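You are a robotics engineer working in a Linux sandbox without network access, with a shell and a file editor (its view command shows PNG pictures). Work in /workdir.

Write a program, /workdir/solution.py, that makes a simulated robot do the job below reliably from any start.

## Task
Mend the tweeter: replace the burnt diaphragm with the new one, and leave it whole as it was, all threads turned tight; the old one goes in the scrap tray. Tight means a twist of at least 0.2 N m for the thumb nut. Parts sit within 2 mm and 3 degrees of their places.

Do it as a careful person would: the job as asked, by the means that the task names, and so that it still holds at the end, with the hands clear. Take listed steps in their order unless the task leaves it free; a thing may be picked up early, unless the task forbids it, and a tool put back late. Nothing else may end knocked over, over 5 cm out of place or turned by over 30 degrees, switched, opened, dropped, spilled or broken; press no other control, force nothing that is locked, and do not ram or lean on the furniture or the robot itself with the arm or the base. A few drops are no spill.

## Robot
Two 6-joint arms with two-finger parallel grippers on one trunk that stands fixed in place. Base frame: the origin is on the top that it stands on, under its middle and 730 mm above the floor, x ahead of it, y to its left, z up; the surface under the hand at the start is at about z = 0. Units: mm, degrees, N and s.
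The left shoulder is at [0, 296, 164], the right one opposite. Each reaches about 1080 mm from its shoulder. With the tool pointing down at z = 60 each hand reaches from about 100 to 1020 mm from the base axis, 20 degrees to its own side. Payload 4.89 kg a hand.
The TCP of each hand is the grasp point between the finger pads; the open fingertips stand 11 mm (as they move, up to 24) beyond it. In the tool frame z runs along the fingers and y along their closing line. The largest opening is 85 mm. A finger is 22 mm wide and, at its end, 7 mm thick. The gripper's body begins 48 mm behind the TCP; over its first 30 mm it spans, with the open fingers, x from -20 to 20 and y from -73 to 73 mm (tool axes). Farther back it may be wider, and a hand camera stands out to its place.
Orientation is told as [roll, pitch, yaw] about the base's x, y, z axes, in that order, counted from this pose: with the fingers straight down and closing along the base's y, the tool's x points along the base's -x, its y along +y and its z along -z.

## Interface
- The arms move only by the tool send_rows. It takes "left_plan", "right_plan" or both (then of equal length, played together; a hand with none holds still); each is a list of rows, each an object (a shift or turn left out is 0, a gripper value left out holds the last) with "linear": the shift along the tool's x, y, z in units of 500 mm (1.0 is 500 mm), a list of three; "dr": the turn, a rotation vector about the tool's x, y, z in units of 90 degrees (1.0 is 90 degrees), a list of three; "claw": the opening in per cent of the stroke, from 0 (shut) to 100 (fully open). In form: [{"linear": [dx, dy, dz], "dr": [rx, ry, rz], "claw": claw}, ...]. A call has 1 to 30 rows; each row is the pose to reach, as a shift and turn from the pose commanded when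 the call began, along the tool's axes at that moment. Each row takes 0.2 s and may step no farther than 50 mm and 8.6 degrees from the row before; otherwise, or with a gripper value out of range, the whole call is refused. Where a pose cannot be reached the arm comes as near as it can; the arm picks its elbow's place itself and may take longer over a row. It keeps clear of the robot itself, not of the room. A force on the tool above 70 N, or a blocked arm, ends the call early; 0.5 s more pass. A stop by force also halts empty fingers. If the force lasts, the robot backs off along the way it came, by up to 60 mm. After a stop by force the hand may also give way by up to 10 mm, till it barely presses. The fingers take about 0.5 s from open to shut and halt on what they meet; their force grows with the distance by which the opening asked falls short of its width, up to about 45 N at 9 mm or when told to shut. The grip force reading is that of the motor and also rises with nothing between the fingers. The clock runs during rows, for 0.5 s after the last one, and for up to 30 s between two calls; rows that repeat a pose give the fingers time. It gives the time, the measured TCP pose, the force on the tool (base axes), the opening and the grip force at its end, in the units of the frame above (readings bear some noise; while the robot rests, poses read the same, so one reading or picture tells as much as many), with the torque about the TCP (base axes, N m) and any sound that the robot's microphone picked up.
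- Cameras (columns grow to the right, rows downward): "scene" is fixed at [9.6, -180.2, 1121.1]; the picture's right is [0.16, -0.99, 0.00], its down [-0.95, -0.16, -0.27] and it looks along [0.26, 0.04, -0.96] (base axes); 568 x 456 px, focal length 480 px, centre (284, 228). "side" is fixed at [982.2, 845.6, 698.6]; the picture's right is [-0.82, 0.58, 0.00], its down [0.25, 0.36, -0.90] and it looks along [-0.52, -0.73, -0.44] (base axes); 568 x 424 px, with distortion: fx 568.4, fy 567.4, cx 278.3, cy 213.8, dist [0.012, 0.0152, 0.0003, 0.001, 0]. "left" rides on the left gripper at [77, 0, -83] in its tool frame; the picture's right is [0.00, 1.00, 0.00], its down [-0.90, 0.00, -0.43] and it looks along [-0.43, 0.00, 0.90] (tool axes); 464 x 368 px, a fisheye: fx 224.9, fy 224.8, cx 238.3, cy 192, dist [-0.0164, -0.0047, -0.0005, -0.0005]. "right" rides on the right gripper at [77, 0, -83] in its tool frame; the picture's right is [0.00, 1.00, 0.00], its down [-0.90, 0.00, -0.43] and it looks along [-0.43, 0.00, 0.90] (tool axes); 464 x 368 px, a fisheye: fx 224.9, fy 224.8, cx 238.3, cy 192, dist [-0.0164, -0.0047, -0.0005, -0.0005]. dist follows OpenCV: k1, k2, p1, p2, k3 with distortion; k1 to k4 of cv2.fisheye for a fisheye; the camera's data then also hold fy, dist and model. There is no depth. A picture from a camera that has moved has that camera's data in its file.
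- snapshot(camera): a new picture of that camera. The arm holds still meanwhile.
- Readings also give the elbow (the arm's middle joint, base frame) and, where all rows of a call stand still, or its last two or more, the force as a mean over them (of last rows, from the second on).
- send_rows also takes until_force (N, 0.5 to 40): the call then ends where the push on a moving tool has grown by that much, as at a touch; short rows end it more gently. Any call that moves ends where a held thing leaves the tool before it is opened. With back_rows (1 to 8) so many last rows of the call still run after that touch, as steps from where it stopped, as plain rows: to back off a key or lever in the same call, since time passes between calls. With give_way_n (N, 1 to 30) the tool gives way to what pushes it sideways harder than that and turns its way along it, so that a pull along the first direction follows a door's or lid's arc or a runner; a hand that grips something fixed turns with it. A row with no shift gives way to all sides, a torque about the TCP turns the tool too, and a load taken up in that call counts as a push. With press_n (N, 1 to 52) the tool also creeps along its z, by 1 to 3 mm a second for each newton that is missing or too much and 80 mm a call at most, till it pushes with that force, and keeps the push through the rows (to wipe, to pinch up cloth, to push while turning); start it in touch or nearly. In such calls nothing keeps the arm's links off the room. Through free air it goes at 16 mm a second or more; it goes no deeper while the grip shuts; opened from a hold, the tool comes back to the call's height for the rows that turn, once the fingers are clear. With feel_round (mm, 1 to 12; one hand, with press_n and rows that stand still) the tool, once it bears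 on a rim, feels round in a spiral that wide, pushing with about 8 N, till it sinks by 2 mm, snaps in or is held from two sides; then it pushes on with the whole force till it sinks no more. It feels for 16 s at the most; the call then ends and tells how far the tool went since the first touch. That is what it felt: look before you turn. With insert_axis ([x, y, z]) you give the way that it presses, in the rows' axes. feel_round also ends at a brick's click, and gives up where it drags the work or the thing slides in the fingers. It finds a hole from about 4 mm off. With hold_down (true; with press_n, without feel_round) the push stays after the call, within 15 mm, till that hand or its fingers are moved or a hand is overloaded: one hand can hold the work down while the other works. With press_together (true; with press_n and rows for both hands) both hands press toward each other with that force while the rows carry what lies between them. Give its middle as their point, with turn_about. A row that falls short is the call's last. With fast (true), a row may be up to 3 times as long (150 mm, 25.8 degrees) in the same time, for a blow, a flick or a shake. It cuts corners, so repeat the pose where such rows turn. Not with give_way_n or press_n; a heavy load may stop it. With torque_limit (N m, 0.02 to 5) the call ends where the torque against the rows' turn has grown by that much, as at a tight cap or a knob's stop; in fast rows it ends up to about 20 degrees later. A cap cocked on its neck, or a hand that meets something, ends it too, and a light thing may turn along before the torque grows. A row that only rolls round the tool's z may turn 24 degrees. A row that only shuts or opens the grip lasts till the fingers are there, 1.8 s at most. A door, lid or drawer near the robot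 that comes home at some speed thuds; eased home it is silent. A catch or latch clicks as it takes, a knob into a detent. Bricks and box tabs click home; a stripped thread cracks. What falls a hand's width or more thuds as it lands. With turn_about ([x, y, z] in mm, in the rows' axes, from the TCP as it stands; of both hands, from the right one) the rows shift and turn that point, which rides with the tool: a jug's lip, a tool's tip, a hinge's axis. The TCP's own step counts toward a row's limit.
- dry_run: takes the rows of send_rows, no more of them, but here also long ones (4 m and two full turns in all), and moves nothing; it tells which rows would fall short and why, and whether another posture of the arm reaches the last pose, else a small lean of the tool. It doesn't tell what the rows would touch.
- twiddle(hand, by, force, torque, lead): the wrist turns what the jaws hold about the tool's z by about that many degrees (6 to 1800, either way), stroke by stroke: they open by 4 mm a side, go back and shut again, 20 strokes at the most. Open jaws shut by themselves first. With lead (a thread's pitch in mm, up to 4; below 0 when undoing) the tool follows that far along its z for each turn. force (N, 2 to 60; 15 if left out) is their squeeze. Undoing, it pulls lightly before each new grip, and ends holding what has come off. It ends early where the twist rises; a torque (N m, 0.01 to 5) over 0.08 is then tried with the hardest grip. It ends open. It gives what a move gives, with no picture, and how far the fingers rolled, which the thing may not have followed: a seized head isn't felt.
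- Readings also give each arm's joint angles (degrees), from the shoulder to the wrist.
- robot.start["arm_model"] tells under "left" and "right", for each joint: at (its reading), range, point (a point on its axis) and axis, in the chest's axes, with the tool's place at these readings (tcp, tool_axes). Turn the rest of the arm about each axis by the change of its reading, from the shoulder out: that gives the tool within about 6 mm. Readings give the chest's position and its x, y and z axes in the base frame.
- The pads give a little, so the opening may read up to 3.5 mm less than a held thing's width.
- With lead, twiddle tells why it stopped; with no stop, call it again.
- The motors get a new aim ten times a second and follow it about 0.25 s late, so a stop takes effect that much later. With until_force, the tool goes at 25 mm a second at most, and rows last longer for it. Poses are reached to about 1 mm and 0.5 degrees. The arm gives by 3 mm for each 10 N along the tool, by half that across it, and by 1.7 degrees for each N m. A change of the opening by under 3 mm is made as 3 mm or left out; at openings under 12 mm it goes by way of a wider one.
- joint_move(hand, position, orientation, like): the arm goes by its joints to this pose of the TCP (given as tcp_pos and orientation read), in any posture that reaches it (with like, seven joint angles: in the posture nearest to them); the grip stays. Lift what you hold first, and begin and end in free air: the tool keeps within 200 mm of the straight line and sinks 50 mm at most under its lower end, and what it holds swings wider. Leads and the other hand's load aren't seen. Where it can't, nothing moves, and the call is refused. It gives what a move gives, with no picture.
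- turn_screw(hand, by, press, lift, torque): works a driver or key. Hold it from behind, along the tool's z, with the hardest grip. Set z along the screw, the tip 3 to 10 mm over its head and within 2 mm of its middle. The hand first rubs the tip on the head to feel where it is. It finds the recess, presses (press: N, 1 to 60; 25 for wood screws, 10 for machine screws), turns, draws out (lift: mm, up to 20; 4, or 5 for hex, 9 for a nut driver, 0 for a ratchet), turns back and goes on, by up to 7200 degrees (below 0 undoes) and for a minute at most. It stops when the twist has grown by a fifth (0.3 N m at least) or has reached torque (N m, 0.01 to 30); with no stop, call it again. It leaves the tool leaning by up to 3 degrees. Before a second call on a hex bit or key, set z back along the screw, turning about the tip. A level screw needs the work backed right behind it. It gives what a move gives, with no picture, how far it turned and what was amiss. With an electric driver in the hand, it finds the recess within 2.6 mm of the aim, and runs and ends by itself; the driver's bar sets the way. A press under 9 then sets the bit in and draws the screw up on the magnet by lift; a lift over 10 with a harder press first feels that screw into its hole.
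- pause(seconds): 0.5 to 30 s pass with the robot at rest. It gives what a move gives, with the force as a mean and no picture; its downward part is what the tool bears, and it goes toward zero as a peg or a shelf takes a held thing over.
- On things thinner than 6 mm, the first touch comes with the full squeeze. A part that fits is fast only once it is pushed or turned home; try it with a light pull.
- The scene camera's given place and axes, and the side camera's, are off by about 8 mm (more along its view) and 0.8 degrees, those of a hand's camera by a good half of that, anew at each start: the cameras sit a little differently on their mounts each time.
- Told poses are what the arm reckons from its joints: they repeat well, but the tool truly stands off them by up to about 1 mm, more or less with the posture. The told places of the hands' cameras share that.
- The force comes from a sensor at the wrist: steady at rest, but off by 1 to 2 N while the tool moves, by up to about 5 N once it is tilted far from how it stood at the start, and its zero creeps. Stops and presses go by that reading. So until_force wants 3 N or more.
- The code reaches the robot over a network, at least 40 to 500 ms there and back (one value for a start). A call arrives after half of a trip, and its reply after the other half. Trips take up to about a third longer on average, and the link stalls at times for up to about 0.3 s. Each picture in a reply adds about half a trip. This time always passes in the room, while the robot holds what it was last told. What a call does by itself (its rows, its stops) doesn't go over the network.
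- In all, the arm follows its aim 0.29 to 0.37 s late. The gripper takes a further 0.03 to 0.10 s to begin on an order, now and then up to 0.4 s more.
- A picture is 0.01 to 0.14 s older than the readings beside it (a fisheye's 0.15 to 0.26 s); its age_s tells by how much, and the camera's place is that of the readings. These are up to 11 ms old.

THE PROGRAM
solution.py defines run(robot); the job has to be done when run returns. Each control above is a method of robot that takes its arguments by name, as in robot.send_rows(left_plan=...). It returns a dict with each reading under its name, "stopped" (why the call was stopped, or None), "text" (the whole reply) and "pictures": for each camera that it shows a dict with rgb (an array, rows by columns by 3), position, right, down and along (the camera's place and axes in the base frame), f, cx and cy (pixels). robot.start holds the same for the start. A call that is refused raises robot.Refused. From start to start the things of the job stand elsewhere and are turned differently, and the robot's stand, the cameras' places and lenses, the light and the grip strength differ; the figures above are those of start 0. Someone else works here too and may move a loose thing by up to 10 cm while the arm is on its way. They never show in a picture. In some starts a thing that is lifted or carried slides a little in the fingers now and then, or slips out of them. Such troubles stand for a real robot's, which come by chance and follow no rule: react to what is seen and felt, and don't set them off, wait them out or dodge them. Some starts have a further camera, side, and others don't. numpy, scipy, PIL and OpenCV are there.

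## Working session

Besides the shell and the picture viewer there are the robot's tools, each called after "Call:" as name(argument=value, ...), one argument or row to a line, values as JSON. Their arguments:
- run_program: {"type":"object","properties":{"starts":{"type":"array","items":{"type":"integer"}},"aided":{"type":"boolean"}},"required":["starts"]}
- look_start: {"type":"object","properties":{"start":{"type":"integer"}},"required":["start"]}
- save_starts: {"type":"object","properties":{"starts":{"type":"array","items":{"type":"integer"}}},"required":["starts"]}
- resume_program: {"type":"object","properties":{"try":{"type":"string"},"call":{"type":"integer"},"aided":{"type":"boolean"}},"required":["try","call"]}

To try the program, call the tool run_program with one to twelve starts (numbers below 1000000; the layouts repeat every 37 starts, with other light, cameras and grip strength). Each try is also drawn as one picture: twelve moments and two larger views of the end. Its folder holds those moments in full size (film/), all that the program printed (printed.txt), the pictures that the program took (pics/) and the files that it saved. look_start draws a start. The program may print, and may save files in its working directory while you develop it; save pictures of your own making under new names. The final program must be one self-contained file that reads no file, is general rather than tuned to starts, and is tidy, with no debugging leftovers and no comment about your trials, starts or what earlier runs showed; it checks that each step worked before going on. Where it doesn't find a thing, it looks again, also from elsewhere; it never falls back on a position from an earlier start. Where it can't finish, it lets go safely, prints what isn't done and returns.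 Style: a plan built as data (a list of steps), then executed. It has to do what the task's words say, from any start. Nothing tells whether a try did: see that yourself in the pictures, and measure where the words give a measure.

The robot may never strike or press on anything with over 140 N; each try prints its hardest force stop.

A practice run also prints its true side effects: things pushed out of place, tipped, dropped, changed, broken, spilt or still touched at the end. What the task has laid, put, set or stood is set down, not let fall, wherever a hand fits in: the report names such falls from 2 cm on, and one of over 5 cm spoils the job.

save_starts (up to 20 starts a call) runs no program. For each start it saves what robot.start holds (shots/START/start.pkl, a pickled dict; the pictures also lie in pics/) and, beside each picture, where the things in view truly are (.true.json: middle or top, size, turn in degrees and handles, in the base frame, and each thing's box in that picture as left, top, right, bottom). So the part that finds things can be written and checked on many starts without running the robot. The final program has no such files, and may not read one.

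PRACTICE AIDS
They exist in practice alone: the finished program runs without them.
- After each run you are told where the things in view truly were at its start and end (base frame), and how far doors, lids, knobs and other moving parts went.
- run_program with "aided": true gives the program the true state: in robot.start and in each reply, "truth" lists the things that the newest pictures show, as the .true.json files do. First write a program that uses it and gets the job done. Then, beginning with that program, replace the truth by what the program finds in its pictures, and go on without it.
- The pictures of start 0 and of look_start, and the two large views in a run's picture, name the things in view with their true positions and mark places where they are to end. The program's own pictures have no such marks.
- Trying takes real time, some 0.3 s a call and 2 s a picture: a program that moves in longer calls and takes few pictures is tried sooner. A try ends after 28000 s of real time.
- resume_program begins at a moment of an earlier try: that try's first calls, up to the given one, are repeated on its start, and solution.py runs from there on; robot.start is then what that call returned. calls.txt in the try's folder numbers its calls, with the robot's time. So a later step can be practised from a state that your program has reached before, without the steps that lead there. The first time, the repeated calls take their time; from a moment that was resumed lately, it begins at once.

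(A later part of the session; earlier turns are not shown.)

```bash
cd /workdir; R=runs/011_start0; grep -v STOPPED $R/log.txt | sed -E 's/ rt [0-9]+//; s/err.*F /F /; s/ J6 [-0-9.]+//; s/stopped in row.*/STOP/; s/, \(.thumb nut., \[(399|484)[^)]*\)//g' | cut -c1-400
```

```text
hard grip t 364.5 [207.9, -112.9, 90.1] [0.1, 0.1, -20.8] F [0.26, -0.16, 0.23] T [0.02, 0.03, 0.03] w 58.1 gf 43.3  
dia touch [0. 0.] t 367.4 [206.3, -112.9, 75.9] [0.1, 0.1, -20.8] F [0.9, 0.6, 0.5] T [-0.05, 0.03, 0.03] w 58.1 gf 43.1 STOP
   felt t 372.7 [206.5, -111.4, 73.9] [-0.2, -0.4, -18.9] F [0.76, 0.93, 6.9] T [0.01, -0.01, 0.02] w 58.1 gf 43.0 STOP
       {'stopped': 'STOP
dia touch [2. 0.] t 376.5 [207.6, -113.7, 76.5] [0.2, -0.2, -21.0] F [0.1, 0.3, 0.5] T [-0.09, 0.02, 0.04] w 58.1 gf 43.2 STOP
   felt t 384.5 [205.3, -112.5, 73.7] [0.1, -0.2, -18.9] F [-0.47, 0.57, 7.42] T [-0.1, -0.02, 0.02] w 58.1 gf 42.9 STOP
       {'stopped': 'STOP
dia touch [-2.  1.] t 388.7 [205.5, -111.9, 75.6] [-0.1, 0.2, -21.0] F [0.6, -0.5, 0.6] T [-0.06, -0.04, 0.0] w 58.1 gf 43.1 STOP
   felt t 395.2 [206.1, -111.4, 73.7] [-0.5, -0.1, -19.1] F [1.05, -0.44, 7.51] T [0.02, 0.02, 0.01] w 58.1 gf 43.1 STOP
       {'stopped': 'STOP
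dia touch [ 0. -2.] t 399.1 [206.0, -115.5, 76.7] [-0.2, 0.1, -20.8] F [0.1, 0.2, 0.6] T [-0.07, 0.01, 0.0] w 58.1 gf 43.2 STOP
   felt t 410.9 [205.5, -112.4, 73.7] [0.5, 0.2, -19.5] F [-0.7, -0.2, 7.57] T [-0.1, 0.04, 0.03] w 58.1 gf 43.0 STOP
       {'stopped': 'STOP
   TRUTH [('tweeter magnet', [207.0, -112.0, 45.0], -111.0, 0), ('diaphragm', [206.0, -113.0, 59.0], -111.0, 0), ('burnt diaphragm', [216.0, 189.0, 15.0], -143.0, 0)]
ring grip t 418.2 [259.7, 30.5, 21.7] [-0.1, 0.2, -21.2] F [0.15, 0.21, 0.52] T [-0.05, 0.01, 0.04] w 58.1 gf 44.6  
   TRUTH [('tweeter magnet', [207.0, -112.0, 45.0], -111.0, 0), ('clamp ring', [208.0, -113.0, 85.0], -111.0, 0)]
ring touch [0. 0.] t 425.4 [207.8, -112.9, 85.2] [-0.1, 0.2, -21.2] F [0.0, 0.0, 0.9] T [-0.03, 0.0, 0.03] w 58.1 gf 44.2 STOP
   felt t 436.7 [203.9, -111.6, 82.0] [0.1, -0.7, -20.2] F [0.28, 0.83, 7.51] T [-0.04, 0.05, 0.01] w 58.1 gf 45.3 STOP
       {'stopped': 'STOP
ring touch [2. 0.] t 440.9 [209.8, -112.9, 86.6] [0.3, -0.2, -20.8] F [-0.3, 0.4, 0.4] T [-0.11, -0.05, 0.02] w 58.1 gf 44.6 STOP
   felt t 458.2 [212.3, -114.6, 82.2] [-0.5, -0.1, -21.2] F [-0.05, -0.05, 7.42] T [-0.13, 0.03, 0.08] w 58.1 gf 44.9  
       {'stopped': None, "left joints allow a turn about the tool's z of": [210.0, -130.0], 'the left tool went since the first touch': [2.6, -1.3, -2.7]}
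ring touch [-2.  1.] t 461.9 [205.6, -110.5, 86.3] [0.4, 0.4, -20.8] F [0.4, -0.4, -0.5] T [0.01, 0.04, 0.02] w 58.1 gf 44.4 STOP
   felt t 477.3 [203.0, -112.3, 81.3] [0.5, 0.3, -21.6] F [0.32, -0.03, 7.36] T [-0.09, -0.03, 0.02] w 58.1 gf 44.5 STOP
       {'stopped': 'STOP
ring touch [ 0. -2.] t 481.6 [206.7, -114.8, 85.6] [0.2, 0.2, -21.1] F [0.0, 0.1, 0.5] T [-0.06, -0.01, 0.03] w 58.1 gf 44.4 STOP
   felt t 493.5 [204.7, -111.8, 81.1] [-0.1, -0.8, -21.2] F [0.37, 1.09, 7.25] T [-0.03, -0.02, -0.01] w 58.1 gf 44.5 STOP
       {'stopped': 'STOP
ring touch [4. 0.] t 497.8 [210.7, -113.1, 85.4] [0.0, 0.0, -21.2] F [-0.1, -0.3, 0.6] T [-0.01, 0.01, 0.04] w 58.1 gf 44.5 STOP
   felt t 515.1 [214.5, -119.2, 82.5] [0.8, 0.2, -21.6] F [0.43, 0.3, 7.54] T [0.28, -0.18, -0.07] w 58.1 gf 44.5  
       {'stopped': None, "left joints allow a turn about the tool's z of": [210.0, -130.0], 'the left tool went since the first touch': [3.7, -5.9, -1.4]}
   TRUTH [('tweeter magnet', [205.0, -111.0, 45.0], -112.0, 0), ('diaphragm', [204.0, -112.0, 59.0], -85.0, 0), ('clamp ring', [216.0, -120.0, 67.0], -112.0, 19), ('burnt diaphragm', [216.0, 189.0, 15.0], -143.0, 0)]
cover grip t 524.3 [395.8, -71.9, 53.2] [-0.6, 0.1, -21.7] F [-0.55, 0.65, 5.2] T [0.36, 0.13, 0.09] w 45.9 gf 44.3  
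cover touch [0. 0.] t 530.7 [204.5, -114.6, 117.3] [-0.6, 0.2, -20.6] F [-0.1, 0.2, -1.4] T [-0.08, -0.02, 0.05] w 45.9 gf 44.4 STOP
   felt t 537.7 [202.2, -110.9, 110.5] [-0.5, 1.1, -21.6] F [-0.24, 0.32, 5.84] T [-0.01, 0.02, 0.02] w 45.9 gf 44.6 STOP
       {'stopped': 'STOP
cover touch [2. 0.] t 543.2 [209.4, -113.2, 117.3] [-0.4, 0.0, -21.1] F [0.2, 0.5, -0.9] T [-0.11, 0.03, 0.05] w 45.9 gf 44.5 STOP
   felt t 560.5 [210.4, -114.0, 116.9] [-0.3, -0.2, -21.4] F [-0.07, 0.39, 6.38] T [-0.13, -0.1, -0.01] w 45.9 gf 44.4  
       {'stopped': None, "left joints allow a turn about the tool's z of": [210.0, -130.0], 'the left tool went since the first touch': [0.7, -1.0, -0.1]}
cover touch [-2.  1.] t 565.0 [203.9, -112.5, 117.3] [0.1, 0.1, -20.8] F [0.3, 0.0, -1.4] T [-0.03, 0.04, 0.03] w 45.9 gf 44.2 STOP
   felt t 569.2 [201.9, -110.6, 110.4] [0.3, 0.4, -20.8] F [0.04, 0.44, 5.25] T [-0.07, 0.06, 0.02] w 45.9 gf 44.5 STOP
       {'stopped': 'STOP
cover touch [0.  0.  1.5] t 574.8 [207.1, -113.3, 117.0] [0.1, -0.1, -19.5] F [0.4, 0.3, -1.4] T [-0.08, 0.07, 0.03] w 45.9 gf 44.5 STOP
   felt t 592.2 [208.7, -112.3, 116.7] [0.0, -0.1, -19.0] F [-0.07, 0.0, 6.55] T [0.18, 0.21, -0.02] w 45.9 gf 44.0  
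       {'stopped': None, "left joints allow a turn about the tool's z of": [210.0, -130.0], 'the left tool went since the first touch': [1.7, 1.0, -0.2]}
cover touch [ 0.   0.  -1.5] t 596.6 [207.7, -112.5, 117.0] [0.0, 0.0, -23.5] F [0.3, 0.2, -1.2] T [-0.07, 0.06, 0.02] w 45.9 gf 44.5 STOP
   felt t 614.0 [210.8, -112.0, 116.5] [0.0, -0.1, -23.2] F [-0.18, -0.04, 6.59] T [0.07, 0.09, -0.11] w 45.9 gf 44.1  
       {'stopped': None, "left joints allow a turn about the tool's z of": [210.0, -130.0], 'the left tool went since the first touch': [2.9, 0.8, 0.0]}
cover touch [ 1. -1.] t 618.7 [208.1, -113.8, 117.0] [0.0, 0.0, -21.5] F [0.4, 0.0, -1.3] T [-0.05, 0.03, 0.03] w 45.9 gf 44.5 STOP
   felt t 633.6 [203.7, -110.6, 110.3] [0.1, 1.0, -21.6] F [0.22, 0.49, 6.27] T [0.03, 0.07, 0.03] w 45.9 gf 44.7 STOP
       {'stopped': 'STOP
   TRUTH [('tweeter magnet', [205.0, -111.0, 45.0], -112.0, 0), ('diaphragm', [205.0, -112.0, 59.0], -85.0, 0), ('back cover', [205.0, -110.0, 80.0], -112.0, 7), ('burnt diaphragm', [216.0, 189.0, 15.0], -143.0, 0)]
   TRUTH [('tweeter magnet', [205.0, -111.0, 45.0], -112.0, 0), ('thumb nut', [250.0, -129.0, 113.0], -27.0, 0)]
nut touch [0. 0.] t 649.4 [250.4, -129.5, 132.5] [0.1, 0.1, 100.0] F [0.3, -0.3, 0.7] T [0.0, 0.01, 0.02] w 25.7 gf 45.1 STOP
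   felt t 658.1 [248.3, -127.8, 128.9] [0.0, 0.0, 100.0] F [0.64, -0.02, 5.53] T [-0.01, 0.11, 0.04] w 25.7 gf 44.6 STOP
       {'stopped': 'STOP
nut touch [2. 0.] t 662.2 [252.0, -129.6, 132.6] [0.0, 0.0, 100.0] F [0.0, -0.1, 0.7] T [-0.02, 0.0, 0.02] w 25.7 gf 44.7 STOP
   felt t 670.5 [249.8, -126.5, 128.9] [0.3, -0.1, 99.9] F [-0.32, -0.49, 5.69] T [-0.05, 0.03, -0.01] w 25.7 gf 44.7 STOP
       {'stopped': 'STOP
nut touch [-2.  1.] t 674.6 [248.2, -128.9, 132.8] [0.3, -0.1, 100.0] F [0.2, -0.3, 0.7] T [0.02, 0.01, 0.01] w 25.7 gf 44.9 STOP
   felt t 681.8 [249.9, -126.6, 129.0] [0.3, -0.4, 100.0] F [-1.07, 0.4, 5.7] T [-0.05, 0.02, 0.01] w 25.7 gf 44.9 STOP
       {'stopped': 'STOP
nut touch [ 0. -2.] t 685.9 [250.5, -131.6, 133.0] [-0.1, 0.1, 100.0] F [-0.2, -0.3, 0.6] T [-0.03, -0.04, 0.02] w 25.7 gf 45.0 STOP
   felt t 692.1 [249.5, -135.1, 123.3] [0.1, 0.2, 100.0] F [-0.05, -0.27, 4.88] T [-0.02, 0.06, 0.04] w 25.7 gf 44.5 STOP
       {'stopped': 'STOP
   TRUTH [('tweeter magnet', [206.0, -110.0, 45.0], -110.0, 0), ('thumb nut', [249.0, -135.0, 97.0], -26.0, 0)]
rest t 693.6 [249.5, -135.3, 123.3] [0.2, 0.3, 100.0] F [0.13, 0.4, 1.16] T [-0.02, 0.05, 0.04] w 25.7 gf 44.5  
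screw 0 t 697.0 [249.5, -135.4, 123.2] [0.4, 0.2, 150.1] F [-0.2, -1.0, 3.2] T [-0.08, 0.01, 0.03] w 25.7 gf 44.5  
   TRUTH [('tweeter magnet', [206.0, -110.0, 45.0], -110.0, 0), ('thumb nut', [249.0, -135.0, 96.0], 24.0, 0)]
regrip t 702.9 [249.5, -135.4, 122.1] [0.1, 0.1, 100.0] F [0.38, -0.21, 0.91] T [0.02, 0.06, 0.01] w 25.7 gf 44.2  
screw 1 t 706.3 [249.7, -135.5, 122.1] [0.2, 0.0, 149.9] F [0.1, 0.4, 1.0] T [-0.04, 0.02, 0.02] w 25.7 gf 44.9  
   TRUTH [('tweeter magnet', [206.0, -110.0, 45.0], -110.0, 0), ('thumb nut', [249.0, -136.0, 97.0], 74.0, 0)]
regrip t 712.3 [249.4, -135.6, 121.4] [0.0, 0.3, 100.1] F [0.1, -0.3, 0.9] T [-0.02, -0.01, 0.0] w 25.7 gf 44.7  
screw 2 t 715.8 [249.0, -135.0, 121.2] [0.4, 0.0, 149.7] F [-0.7, 0.5, 3.0] T [-0.01, 0.02, 0.0] w 25.7 gf 45.2  
   TRUTH [('tweeter magnet', [206.0, -110.0, 45.0], -110.0, 0), ('thumb nut', [248.0, -135.0, 96.0], 123.0, 0)]
regrip t 721.8 [249.7, -135.3, 121.0] [0.3, 0.5, 99.9] F [0.05, -0.12, 0.59] T [-0.01, 0.0, 0.01] w 26.1 gf 45.0  
screw 3 t 725.1 [249.0, -135.0, 120.8] [0.3, 0.0, 149.7] F [-1.3, 0.5, 4.0] T [0.05, 0.0, 0.02] w 26.1 gf 45.0  
   TRUTH [('tweeter magnet', [206.0, -110.0, 45.0], -110.0, 0), ('thumb nut', [248.0, -135.0, 96.0], 173.0, 1)]
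regrip t 730.9 [250.0, -135.4, 119.7] [0.2, 0.4, 100.0] F [0.09, -0.16, 0.88] T [-0.02, 0.03, 0.01] w 26.1 gf 45.0  
screw 4 t 734.3 [249.7, -135.4, 119.4] [0.3, 0.0, 149.8] F [-1.8, 0.6, 3.7] T [-0.07, -0.02, 0.02] w 25.7 gf 44.7  
   TRUTH [('tweeter magnet', [206.0, -110.0, 45.0], -110.0, 0), ('thumb nut', [249.0, -135.0, 97.0], -137.0, 2)]
regrip t 740.1 [249.6, -135.2, 118.7] [-0.1, 0.3, 100.1] F [-0.18, -0.14, 0.87] T [0.0, -0.03, 0.01] w 25.1 gf 45.3  
screw 5 t 743.6 [249.6, -135.0, 118.6] [0.4, 0.0, 149.7] F [-0.6, 1.7, 4.8] T [0.04, 0.05, 0.03] w 25.1 gf 44.6  
   TRUTH [('tweeter magnet', [206.0, -110.0, 45.0], -110.0, 0), ('thumb nut', [249.0, -135.0, 96.0], -87.0, 1)]
regrip t 749.4 [249.5, -135.3, 117.7] [0.0, 0.3, 99.9] F [0.16, -0.02, 0.56] T [-0.03, -0.04, 0.01] w 25.7 gf 45.2  
screw 6 t 752.8 [249.2, -135.5, 117.6] [0.3, 0.0, 150.0] F [-0.7, 0.5, 2.9] T [-0.04, -0.01, 0.03] w 25.7 gf 45.5  
   TRUTH [('tweeter magnet', [206.0, -110.0, 45.0], -110.0, 0), ('thumb nut', [249.0, -136.0, 96.0], -37.0, 1)]
regrip t 758.6 [250.0, -135.4, 117.2] [0.1, 0.3, 100.0] F [0.45, -0.08, 0.47] T [0.02, 0.03, -0.01] w 25.7 gf 44.3  
screw 7 t 761.9 [249.2, -135.1, 117.0] [0.1, -0.1, 149.9] F [-1.4, 0.0, 3.5] T [0.1, -0.06, 0.04] w 25.7 gf 45.1  
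   TRUTH [('tweeter magnet', [206.0, -110.0, 45.0], -110.0, 0), ('thumb nut', [249.0, -135.0, 96.0], 12.0, 1)]
regrip t 767.7 [249.5, -134.9, 115.8] [0.1, 0.4, 100.1] F [0.28, -0.1, 0.66] T [-0.03, -0.02, 0.02] w 25.7 gf 44.8  
screw 8 t 771.1 [249.5, -135.3, 115.7] [0.3, -0.2, 150.0] F [-1.4, 0.7, 2.8] T [-0.01, 0.01, 0.03] w 25.7 gf 44.8  
   TRUTH [('tweeter magnet', [206.0, -110.0, 45.0], -110.0, 0), ('thumb nut', [249.0, -136.0, 96.0], 62.0, 1)]
regrip t 777.0 [249.3, -135.3, 115.3] [0.1, 0.4, 100.1] F [0.09, -0.02, 0.76] T [-0.04, 0.0, 0.03] w 25.7 gf 44.8  
regrip t 780.5 [249.4, -135.3, 115.4] [0.1, 0.4, 62.0] F [0.34, 0.28, 0.54] T [-0.06, -0.02, 0.03] w 25.7 gf 44.2  
tight 0 t 782.7 [249.4, -135.3, 115.4] [0.0, 0.4, 58.2] F [-0.09, -0.37, 0.57] T [-0.01, 0.01, 0.01] w 25.7 gf 45.3  
tight 1 t 785.0 [249.3, -135.3, 115.4] [0.0, 0.4, 54.2] F [-0.01, -0.08, 0.49] T [-0.04, 0.01, 0.02] w 25.7 gf 45.0  
tight 2 t 787.2 [249.3, -135.4, 115.4] [0.0, 0.4, 49.9] F [0.1, 0.07, 0.23] T [-0.04, 0.01, 0.02] w 25.7 gf 44.6  
tight 3 t 789.5 [249.3, -135.4, 115.4] [0.0, 0.4, 45.9] F [-0.09, -0.18, 0.44] T [-0.02, -0.01, 0.02] w 25.7 gf 44.9  
tight 4 t 791.8 [249.3, -135.4, 115.4] [0.0, 0.4, 42.0] F [0.09, -0.12, 0.62] T [-0.01, 0.06, 0.03] w 25.7 gf 45.0  
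tight 5 t 794.0 [249.3, -135.5, 115.4] [0.0, 0.4, 38.1] F [0.22, -0.34, 0.34] T [-0.01, 0.0, 0.01] w 25.7 gf 44.6  
tight 6 t 796.3 [249.3, -135.6, 115.4] [0.0, 0.4, 34.1] F [-0.08, -0.14, 0.41] T [-0.05, 0.0, 0.0] w 25.7 gf 44.9  
tight 7 t 798.5 [249.3, -135.6, 115.4] [-0.1, 0.4, 29.9] F [0.28, -0.29, 0.31] T [0.02, 0.09, 0.02] w 25.7 gf 44.6  
tight 8 t 800.9 [249.3, -135.7, 115.4] [-0.1, 0.4, 26.0] F [0.01, -0.49, 0.26] T [-0.02, 0.04, 0.02] w 25.7 gf 44.7  
tight 9 t 803.1 [249.2, -135.7, 115.4] [-0.1, 0.4, 22.1] F [-0.05, 0.09, 0.53] T [-0.09, 0.02, 0.04] w 25.7 gf 44.7  
tight 10 t 805.4 [249.3, -135.7, 115.4] [-0.1, 0.4, 18.0] F [0.42, 0.02, 0.32] T [-0.06, 0.09, 0.01] w 25.7 gf 45.0  
tight 11 t 807.6 [249.3, -135.7, 115.4] [-0.1, 0.3, 14.2] F [0.19, -0.07, 0.39] T [-0.01, 0.02, 0.01] w 25.7 gf 44.1  
   TRUTH [('tweeter magnet', [206.0, -110.0, 45.0], -110.0, 0), ('thumb nut', [249.0, -136.0, 97.0], 15.0, 0)]
```

```bash
cd /workdir; ls; ls dev runs; cat dev/base.py
```

```text
dev
pics
runs
shots
solution.py
start0
v
dev:
base.py
e1.py
e2.py
e3.py
e4.py
e5.py
e6.py
e7.py
e8.py
e9.py
mont.py

runs:
003_start0
004_start0
005_start0
006_start0
006_start1
006_start2
007_start0
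007_start6
008_start0
009_start0
010_start0
011_start0
import numpy as np, cv2, pickle, json, time
from scipy.spatial.transform import Rotation as Rot
np.set_printoptions(precision=2,suppress=True,linewidth=200)
R0=np.diag([-1.,1.,-1.])
def rot(rpy): return Rot.from_euler('xyz',rpy,degrees=True).as_matrix()@R0
def down(yaw): return rot([0,0,yaw])
class Bot:
    def __init__(s,robot):
        s.r=robot; s.last=robot.start; s.t0=time.time()
        s.cmd={h:(s.p(h),s.R(h)) for h in('left','right')} if 'left_tcp_pos' in s.last else None
        if s.cmd is None:
            s.last=robot.pause(seconds=0.5); s.cmd={h:(s.p(h),s.R(h)) for h in('left','right')}
    def take(s,rep,show=False):
        if 'left_tcp_pos' in rep: s.last=rep
        if show: print('\n'.join(l for l in rep['text'].split('\n') if not l.startswith(('right_','chest','left_elbow'))))
        elif rep.get('stopped'): print('STOPPED',rep['stopped'])
        return rep
    def p(s,h): return np.array(s.last[h+'_tcp_pos'],float)
    def R(s,h): return rot(s.last[h+'_orientation'])
    def f(s,h): return np.array(s.last[h+'_ft_force'],float)
    def sync(s,h): s.cmd[h]=(s.p(h),s.R(h))
    def st(s,h,tag=''):
        l=s.last; p,R=s.cmd[h]
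        print(tag,'t',l['time'],'rt %.0f'%(time.time()-s.t0),l[h+'_tcp_pos'],l[h+'_orientation'],'err',s.p(h)-p,Rot.from_matrix(s.R(h)@R.T).as_rotvec(degrees=True),'F',l.get(h+'_mean force',l[h+'_ft_force']),'T',l[h+'_wrist_torque'],'w',l[h+'_grip_width'],'gf',l[h+'_finger_force'],'J6',l[h+'_joint angles'][-1],l.get('stopped') or '',l.get('sound',''))
    def send(s,h,poses,show=False,**kw):
        p0,Ra=s.cmd[h]; out=[]
        for p,R,claw in poses:
            d=Ra.T@(np.array(p,float)-p0); rv=Rot.from_matrix(Ra.T@R).as_rotvec(degrees=True)
            r={'linear':list(map(float,d/500)),'dr':list(map(float,rv/90))}
            if claw is not None: r['claw']=float(claw/85*100)
            out.append(r)
        rep=s.take(s.r.send_rows(**{h+'_plan':out},**kw),show)
        s.cmd[h]=(np.array(poses[-1][0],float),poses[-1][1])
        if rep.get('stopped') or 'press_n' in kw: s.sync(h)
        return rep
    def move(s,h,p,R=None,step=45,claw=None,show=False,hold=0,**kw):
        p=np.array(p,float)
        p0,Ra=s.cmd[h]
        if R is None: R=Ra
        rv=Rot.from_matrix(Ra.T@R).as_rotvec(degrees=True)
        n=int(max(1,np.ceil(np.linalg.norm(p-p0)/step),np.ceil(np.linalg.norm(rv)/8.4)))
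        poses=[(p0+(p-p0)*i/n,Ra@Rot.from_rotvec(rv*i/n,degrees=True).as_matrix(),claw) for i in range(1,n+1)]
        poses+=[poses[-1]]*hold
        for i in range(0,len(poses),30):
            rep=s.send(h,poses[i:i+30],show,**kw)
            if rep.get('stopped'): break
        return rep
    def grip(s,h,w,n=1,show=False):
        return s.take(s.r.send_rows(**{h+'_plan':[{'claw':float(w/85*100)}]*n}),show)
    def roll(s,h,ang,dz=0,step=24,show=False,**kw):
        n=int(np.ceil(abs(ang)/step-1e-9))
        rows=[{'linear':[0,0,dz*i/n/500],'dr':[0,0,ang*i/n/90]} for i in range(1,n+1)]
        rep=s.take(s.r.send_rows(**{h+'_plan':rows},**kw),show)
        p,R=s.cmd[h]
        s.cmd[h]=(p+R[:,2]*dz,R@Rot.from_euler('z',ang,degrees=True).as_matrix())
        if rep.get('stopped') or 'press_n' in kw: s.sync(h)
        return rep
    def pause(s,t): return s.take(s.r.pause(seconds=t))
    def snap(s,cam,name=None):
        rep=s.r.snapshot(camera=cam)
        pic=rep['pictures'][cam]
        if name:
            pickle.dump({'pic':pic,'truth':rep.get('truth'),'state':{k:v for k,v in s.last.items() if k not in('pictures','truth')}},open(f'{name}.pkl','wb'))
        s.rep=rep
        return pic
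CAM=np.array([77.,0,-83]); ALONG=np.array([-0.4297,0,0.9030])
def look_pose(target,dist,R):
    return np.array(target,float)-R@(CAM+dist*ALONG)
def things(rep,name):
    return [x for x in rep['truth'] if x['name']==name]
def brief(rep,*names):
    print('   TRUTH',[(x['name'],x['centre'],x['yaw'],x['tilt']) for x in rep['truth'] if any(n in x['name'] for n in names) and 'yaw' in x and 'centre' in x])
_log=open('log.txt','w')
import builtins
def print(*a):
    builtins.print(*a,file=_log,flush=True)
```

View /workdir/start0/pics/000_scene.png

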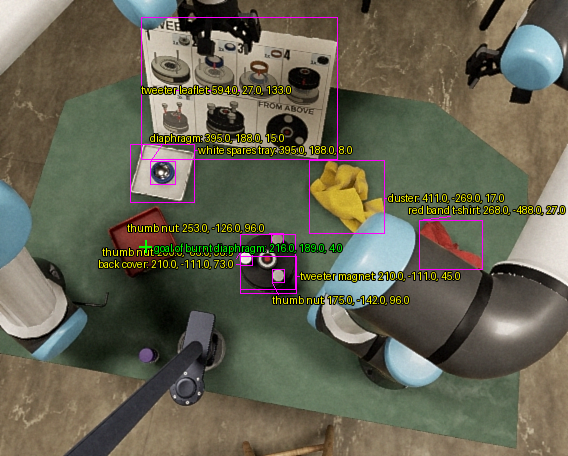

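```bash
cd /workdir; cat dev/e9.py; cat dev/mont.py; ls runs/011_start0 runs/010_start0 runs/009_start0 runs/008_start0 runs/006_start0; ls v shots/0 shots/0/pics; cat /tmp/lst.py
```

```text
def feel(b,h,c,R,z0,z1,offs,tag,wide=4,press=8):
    for i,o in enumerate(offs):
        o=np.array(o,float)
        RR=R if len(o)==2 else Rot.from_euler('z',o[2],degrees=True).as_matrix()@R
        b.move(h,[*(c+o[:2]),z0],RR)
        b.move(h,[*(c+o[:2]),z1],RR,step=1,until_force=3); b.st(h,f'{tag} touch {o}')
        rep=b.take(b.r.send_rows(left_plan=[{}]*2,press_n=press,feel_round=wide)); b.sync(h); b.st(h,'   felt')
        print('      ',{k:v for k,v in rep.items() if not k.startswith(('left_','right_','chest','truth','text','pictures','time'))})
        if i<len(offs)-1:
            b.move(h,[*b.cmd[h][0][:2],z0],step=5)
def run(robot):
    b=Bot(robot)
    h='left'
    c=np.array([207.3,-113.0]); Y=down(-21)
    b.grip(h,0); b.st(h,'hard grip')
    feel(b,h,c-[1.2,0],Y,80,69,[(0,0),(2,0),(-2,1),(0,-2)],'dia')
    b.grip(h,70); b.move(h,[*c,130]); b.snap(h,'dseat'); brief(b.rep,'diaph','magnet')
    b.move(h,[259.5,30,130],Y); b.move(h,[259.5,30,22]); b.grip(h,0); b.st(h,'ring grip'); b.move(h,[259.5,30,130]); b.move(h,[*c,130]); b.move(h,[*c,100]); b.snap(h,'rh'); brief(b.rep,'clamp','magnet')
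    feel(b,h,c,Y,91,78,[(0,0),(2,0),(-2,1),(0,-2),(4,0)],'ring')
    b.grip(h,70); b.move(h,[*c,130]); b.snap(h,'rseat'); brief(b.rep,'diaph','magnet','clamp')
    b.move(h,[*c,170]); b.move(h,[399,-70,170],down(-22)); b.move(h,[399,-70,57],claw=60); b.grip(h,0); b.st(h,'cover grip'); b.move(h,[399,-70,170]); b.move(h,[*c,170],Y)
    feel(b,h,c,Y,126,101,[(0,0),(2,0),(-2,1),(0,0,1.5),(0,0,-1.5),(1,-1)],'cover')
    b.grip(h,60); b.move(h,[*c,170]); b.snap(h,'cseat'); brief(b.rep,'diaph','magnet','cover')
    n=np.array([339.9,60.3]); b.move(h,[*n,170],down(-37),claw=40); b.move(h,[*n,44]); b.grip(h,0); b.move(h,[*n,170])
    s=c+46*np.array([np.cos(np.radians(-21)),np.sin(np.radians(-21))])
    b.move(h,[*s,170],down(0)); b.roll(h,-100); b.move(h,[*s,140]); b.snap(h,'nut_h'); brief(b.rep,'nut','magnet')
    feel(b,h,s,b.cmd[h][1],137,124,[(0,0),(2,0),(-2,1),(0,-2)],'nut',3,6)
    b.snap(h); brief(b.rep,'nut','magnet')
    b.move(h,b.cmd[h][0]+[0,0,0.0],hold=2); b.st(h,'rest')
    for k in range(9):
        b.roll(h,310,dz=310/360,torque_limit=0.12); b.st(h,f'screw {k}'); st=b.last.get('stopped')
        b.snap(h); brief(b.rep,'nut','magnet')
        if st: break
        b.grip(h,34); b.roll(h,-310); b.grip(h,0); b.st(h,'regrip')
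    b.grip(h,34); b.roll(h,b.last['left_joint angles'][-1]-120); b.grip(h,0); b.st(h,'regrip')
    for k in range(12):
        b.roll(h,4,step=2); b.pause(0.5); b.st(h,f'tight {k}')
        if abs(b.last['left_wrist_torque'][2])>0.45: break
    b.snap(h); brief(b.rep,'nut','magnet')
    b.grip(h,40); b.move(h,b.cmd[h][0]+[0,0,50])
import sys,pickle,cv2,numpy as np
# usage: mont.py out scale cols files...
out,sc,cols=sys.argv[1],float(sys.argv[2]),int(sys.argv[3])
ims=[]
for f in sys.argv[4:]:
    im=pickle.load(open(f,'rb'))['pic']['rgb'][:,:,::-1] if f.endswith('pkl') else cv2.imread(f)
    im=cv2.resize(np.ascontiguousarray(im),None,fx=sc,fy=sc,interpolation=cv2.INTER_CUBIC)
    cv2.putText(im,f.split('/')[-1],(5,15),0,0.5,(0,255,255),1)
    ims.append(im)
H=max(i.shape[0] for i in ims);W=max(i.shape[1] for i in ims)
ims=[cv2.copyMakeBorder(i,0,H-i.shape[0],0,W-i.shape[1],0) for i in ims]
while len(ims)%cols: ims.append(np.zeros_like(ims[0]))
cv2.imwrite(out,np.vstack([np.hstack(ims[i:i+cols]) for i in range(0,len(ims),cols)]))
runs/006_start0:
calls.txt
film
film.png
g26.pkl
pics
printed.txt
shut.pkl
solution.py

runs/008_start0:
calls.txt
cover0.pkl
cover1.pkl
cover2.pkl
cover3.pkl
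cover4.pkl
cover4side.pkl
cover5.pkl
film
film.png
in0.pkl
in1.pkl
in2.pkl
in3.pkl
log.txt
na_held.pkl
na_set.pkl
nb_held.pkl
nb_set.pkl
nc_held.pkl
nc_set.pkl
pics
printed.txt
solution.py
stud_a.pkl

runs/009_start0:
calls.txt
d0.pkl
d1.pkl
d2.pkl
d3.pkl
film
film.png
log.txt
o0.pkl
o1.pkl
o2.pkl
o3.pkl
o4.pkl
pics
printed.txt
r0.pkl
r1.pkl
r2.pkl
r3.pkl
r4.pkl
seat0.pkl
seat1.pkl
seat2.pkl
seat3.pkl
solution.py

runs/010_start0:
calls.txt
cov_h0.pkl
cov_h1.pkl
cov_h2.pkl
cov_t0.pkl
cov_t1.pkl
cseat.pkl
dseat.pkl
film
film.png
log.txt
nut_h.pkl
nut_h2.pkl
nut_t.pkl
pics
printed.txt
rh.pkl
rseat.pkl
solution.py

runs/011_start0:
calls.txt
cseat.pkl
dseat.pkl
film
film.png
log.txt
nut_h.pkl
pics
printed.txt
rh.pkl
rseat.pkl
solution.py
shots/0:
pics
start.pkl

shots/0/pics:
000_left.json
000_left.png
000_left.true.json
000_right.json
000_right.png
000_right.true.json
000_scene.json
000_scene.png
000_scene.true.json
000_side.json
000_side.png
000_side.true.json

v:
a.png
b.png
scenes.png
z.png
import json,pickle,glob
for s in range(37):
    th={}
    for c in ['scene','side','left','right']:
        for t in json.load(open(f'shots/{s}/pics/000_{c}.true.json'))['things']:
            k=(t['name'],tuple(t.get('centre',t.get('top'))))
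            th[k]=t
    d=pickle.load(open(f'shots/{s}/start.pkl','rb'))
    print('---',s,list(d['pictures']),d['left_tcp_pos'],d['right_tcp_pos'],d['chest position'],d['left_orientation'])
    for k,t in th.items():
        print('   ',t['name'],k[1],t.get('size'),t.get('yaw'),t.get('foot_top_z'))
```

```bash
cd /workdir; cat dev/e7.py dev/e6.py | head -220
```

```text
def dry(b,h,poses):
    p0,Ra=b.cmd[h]; out=[]
    for p,R in poses:
        d=Ra.T@(np.array(p,float)-p0); rv=Rot.from_matrix(Ra.T@R).as_rotvec(degrees=True)
        out.append({'linear':list(map(float,d/500)),'dr':list(map(float,rv/90))})
    try:
        t=time.time(); rep=b.r.dry_run(**{h+'_plan':out}); print('DRY',{k:v for k,v in rep.items() if k not in('truth','pictures')},time.time()-t)
    except b.r.Refused as e: print('refused',e)
def run(robot):
    b=Bot(robot)
    h='left'
    b.move(h,[250,-50,200],down(0))
    dry(b,h,[([175,-142,123],down(0))]+[([175,-142,123],down(y)) for y in range(15,120,15)])
    dry(b,h,[([x,0,123],down(0)) for x in (240,220,200,180,160,140,120,100,80)])
    dry(b,h,[([250,0,123],down(-90))]+[([x,0,123],down(-90)) for x in (240,220,200,180,160,140,120,100,80)])
    dry(b,h,[([250,0,123],down(-90)),([250,0,123],down(-178))]+[([x,0,123],down(-178)) for x in (240,220,200,180,160,140,120,100,80,60,40)])
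    dry(b,h,[([260,0,123],down(0))])
    c=np.array([207.3,-113.0]); Y=down(-21)
    b.move(h,[*c,130],Y,claw=70); b.snap(h,'r0')
    b.move(h,[*c,82],Y,claw=70); b.snap(h,'r1')
    b.grip(h,52); b.st(h,'ring grip')
    b.move(h,[*c,90],step=2,hold=2); b.st(h,'ring up'); b.move(h,[*c,130],step=10,hold=2); b.st(h,'ring up'); b.snap(h,'r2'); brief(b.rep,'ring','burnt','magnet')
    b.move(h,[260,30,130]); b.snap(h,'r3'); b.move(h,[260,30,30]); b.move(h,[260,30,15],step=2,until_force=3); b.st(h,'ring down'); b.grip(h,70); b.move(h,[260,30,70]); b.snap(h,'r4'); brief(b.rep,'ring','burnt','magnet')
    b.move(h,[260,30,140]); b.move(h,[*c,130]); b.snap(h,'o0')
    b.move(h,[*c,73]); b.snap(h,'o1'); b.grip(h,52); b.st(h,'old grip')
    b.move(h,[*c,76],step=1,hold=2); b.st(h,'old up');b.move(h,[*c,82],step=2,hold=2); b.st(h,'old up'); b.move(h,[*c,130],step=10,hold=2); b.st(h,'old up'); b.snap(h,'o2'); brief(b.rep,'ring','burnt','magnet')
    b.move(h,[216,189,130],down(-53)); b.snap(h,'o3'); b.move(h,[216,189,40]); b.move(h,[216,189,20],step=2,until_force=3); b.st(h,'old down'); b.grip(h,70); b.move(h,[216,189,130]); b.snap(h,'o4'); brief(b.rep,'ring','burnt','magnet')
    b.move(h,[230,-111,120],down(0),claw=85); b.snap(h,'seat0')
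    b.move(h,[*c,105],Y,claw=85); b.snap(h,'seat1')
    R=Rot.from_euler('z',-80,degrees=True).as_matrix()@rot([0,-40,0])
    b.move(h,b.cmd[h][0]+[0,0,50])
    b.move(h,look_pose([*c,50],190,R)+[0,0,40],R); b.snap(h,'seat2')
    b.move(h,look_pose([*c,50],190,R),R); b.snap(h,'seat3')
    b.move(h,[300,50,200],down(0))
    d=np.array([395,188])
    b.move(h,[*d,100],down(0),claw=70); b.move(h,[*d,29]); b.snap(h,'d0'); b.grip(h,52); b.st(h,'new grip'); b.move(h,[*d,130],hold=2); b.st(h,'new up'); b.snap(h,'d1'); brief(b.rep,'diaph')
    b.move(h,[*c,130],Y); b.snap(h,'d2'); b.move(h,[*c,90]); b.snap(h,'d3'); brief(b.rep,'diaph','magnet')
def undo(b,h,n,tag):
    b.move(h,[n[0],n[1],160],claw=40)
    j=b.last[h+'_joint angles'][-1]
    b.roll(h,j+160)
    b.move(h,[n[0],n[1],123],claw=36); b.st(h,'at nut')
    for k in range(14):
        b.grip(h,20)
        b.roll(h,-320,dz=-320/360); b.st(h,f'rolled {k}')
        if k>=6:
            b.move(h,b.cmd[h][0]+[0,0,2],hold=2); b.st(h,'pull')
            if b.f(h)[2]>-3: break
            b.move(h,b.cmd[h][0]-[0,0,2])
        b.grip(h,34); b.roll(h,320)
    b.move(h,b.cmd[h][0]+[0,0,35],step=20); b.st(h,'lift')
def park(b,h,xy,tag):
    j=b.last[h+'_joint angles'][-1]
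    b.roll(h,j-20)
    b.move(h,[xy[0],xy[1],b.cmd[h][0][2]]); b.move(h,[xy[0],xy[1],52]); b.snap(h,tag+'_held'); b.st(h,'above')
    b.move(h,[xy[0],xy[1],38],step=2,until_force=3,show=True); b.st(h,'down')
    b.grip(h,40); b.st(h,'open'); b.move(h,b.cmd[h][0]+[0,0,40]); b.snap(h,tag+'_set'); brief(b.rep,'nut')
    b.move(h,[xy[0],xy[1],170])
def run(robot):
    b=Bot(robot)
    h='left'
    b.move(h,b.cmd[h][0]+[0,0,15])
    b.snap(h,'stud_a')
    park(b,h,(340,60),'na')
    undo(b,h,[200,-66],'b'); park(b,h,(400,60),'nb')
    undo(b,h,[175,-142],'c'); park(b,h,(460,60),'nc')
    b.move(h,[230,-111,170],down(0),claw=85); b.snap(h,'cover0'); brief(b.rep,'cover','magnet')
    b.move(h,[210,-111,140],down(-18),claw=60); b.snap(h,'cover1')
    b.move(h,[210,-111,104],down(-18),claw=60); b.snap(h,'cover2'); b.st(h,'cover at')
    b.grip(h,0); b.st(h,'cover grip')
    b.move(h,b.cmd[h][0]+[0,0,10],step=3,hold=2); b.st(h,'cover up'); b.snap(h,'cover3'); print(b.rep['truth'])
    b.move(h,b.cmd[h][0]+[0,0,50],step=6,hold=2); b.st(h,'cover up'); b.snap(h,'cover4'); b.snap('side','cover4side'); print(b.rep['truth'])
    b.move(h,[400,-70,b.cmd[h][0][2]]); b.move(h,[400,-70,66]);
    b.move(h,[400,-70,46],step=2,until_force=3); b.st(h,'cover down')
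    b.grip(h,70); b.move(h,[400,-70,170]); b.snap(h,'cover5')
    b.move(h,[230,-111,150],down(0),claw=85); b.snap(h,'in0'); print(b.rep['truth'])
    b.move(h,[210,-111,110],down(0),claw=85); b.snap(h,'in1')
    R=Rot.from_euler('z',-110,degrees=True).as_matrix()@rot([0,-40,0])
    b.move(h,look_pose([210,-111,60],190,R)+[0,0,40],R); b.st(h); b.snap(h,'in2')
    b.move(h,look_pose([210,-111,60],190,R),R); b.st(h); b.snap(h,'in3')
    b.move(h,[250,-50,200],down(0))
```

```bash
cd /workdir; python dev/mont.py v/a.png 1.3 3 runs/008_start0/{cover0,cover1,cover2,cover4,in0,in1}.pkl runs/009_start0/{r1,r2,o0}.pkl; python dev/mont.py v/b.png 1.3 3 runs/009_start0/{o2,seat0,seat1,seat3,d0,d1,d2,d3}.pkl runs/008_start0/na_held.pkl
```

```text
(no output)
```

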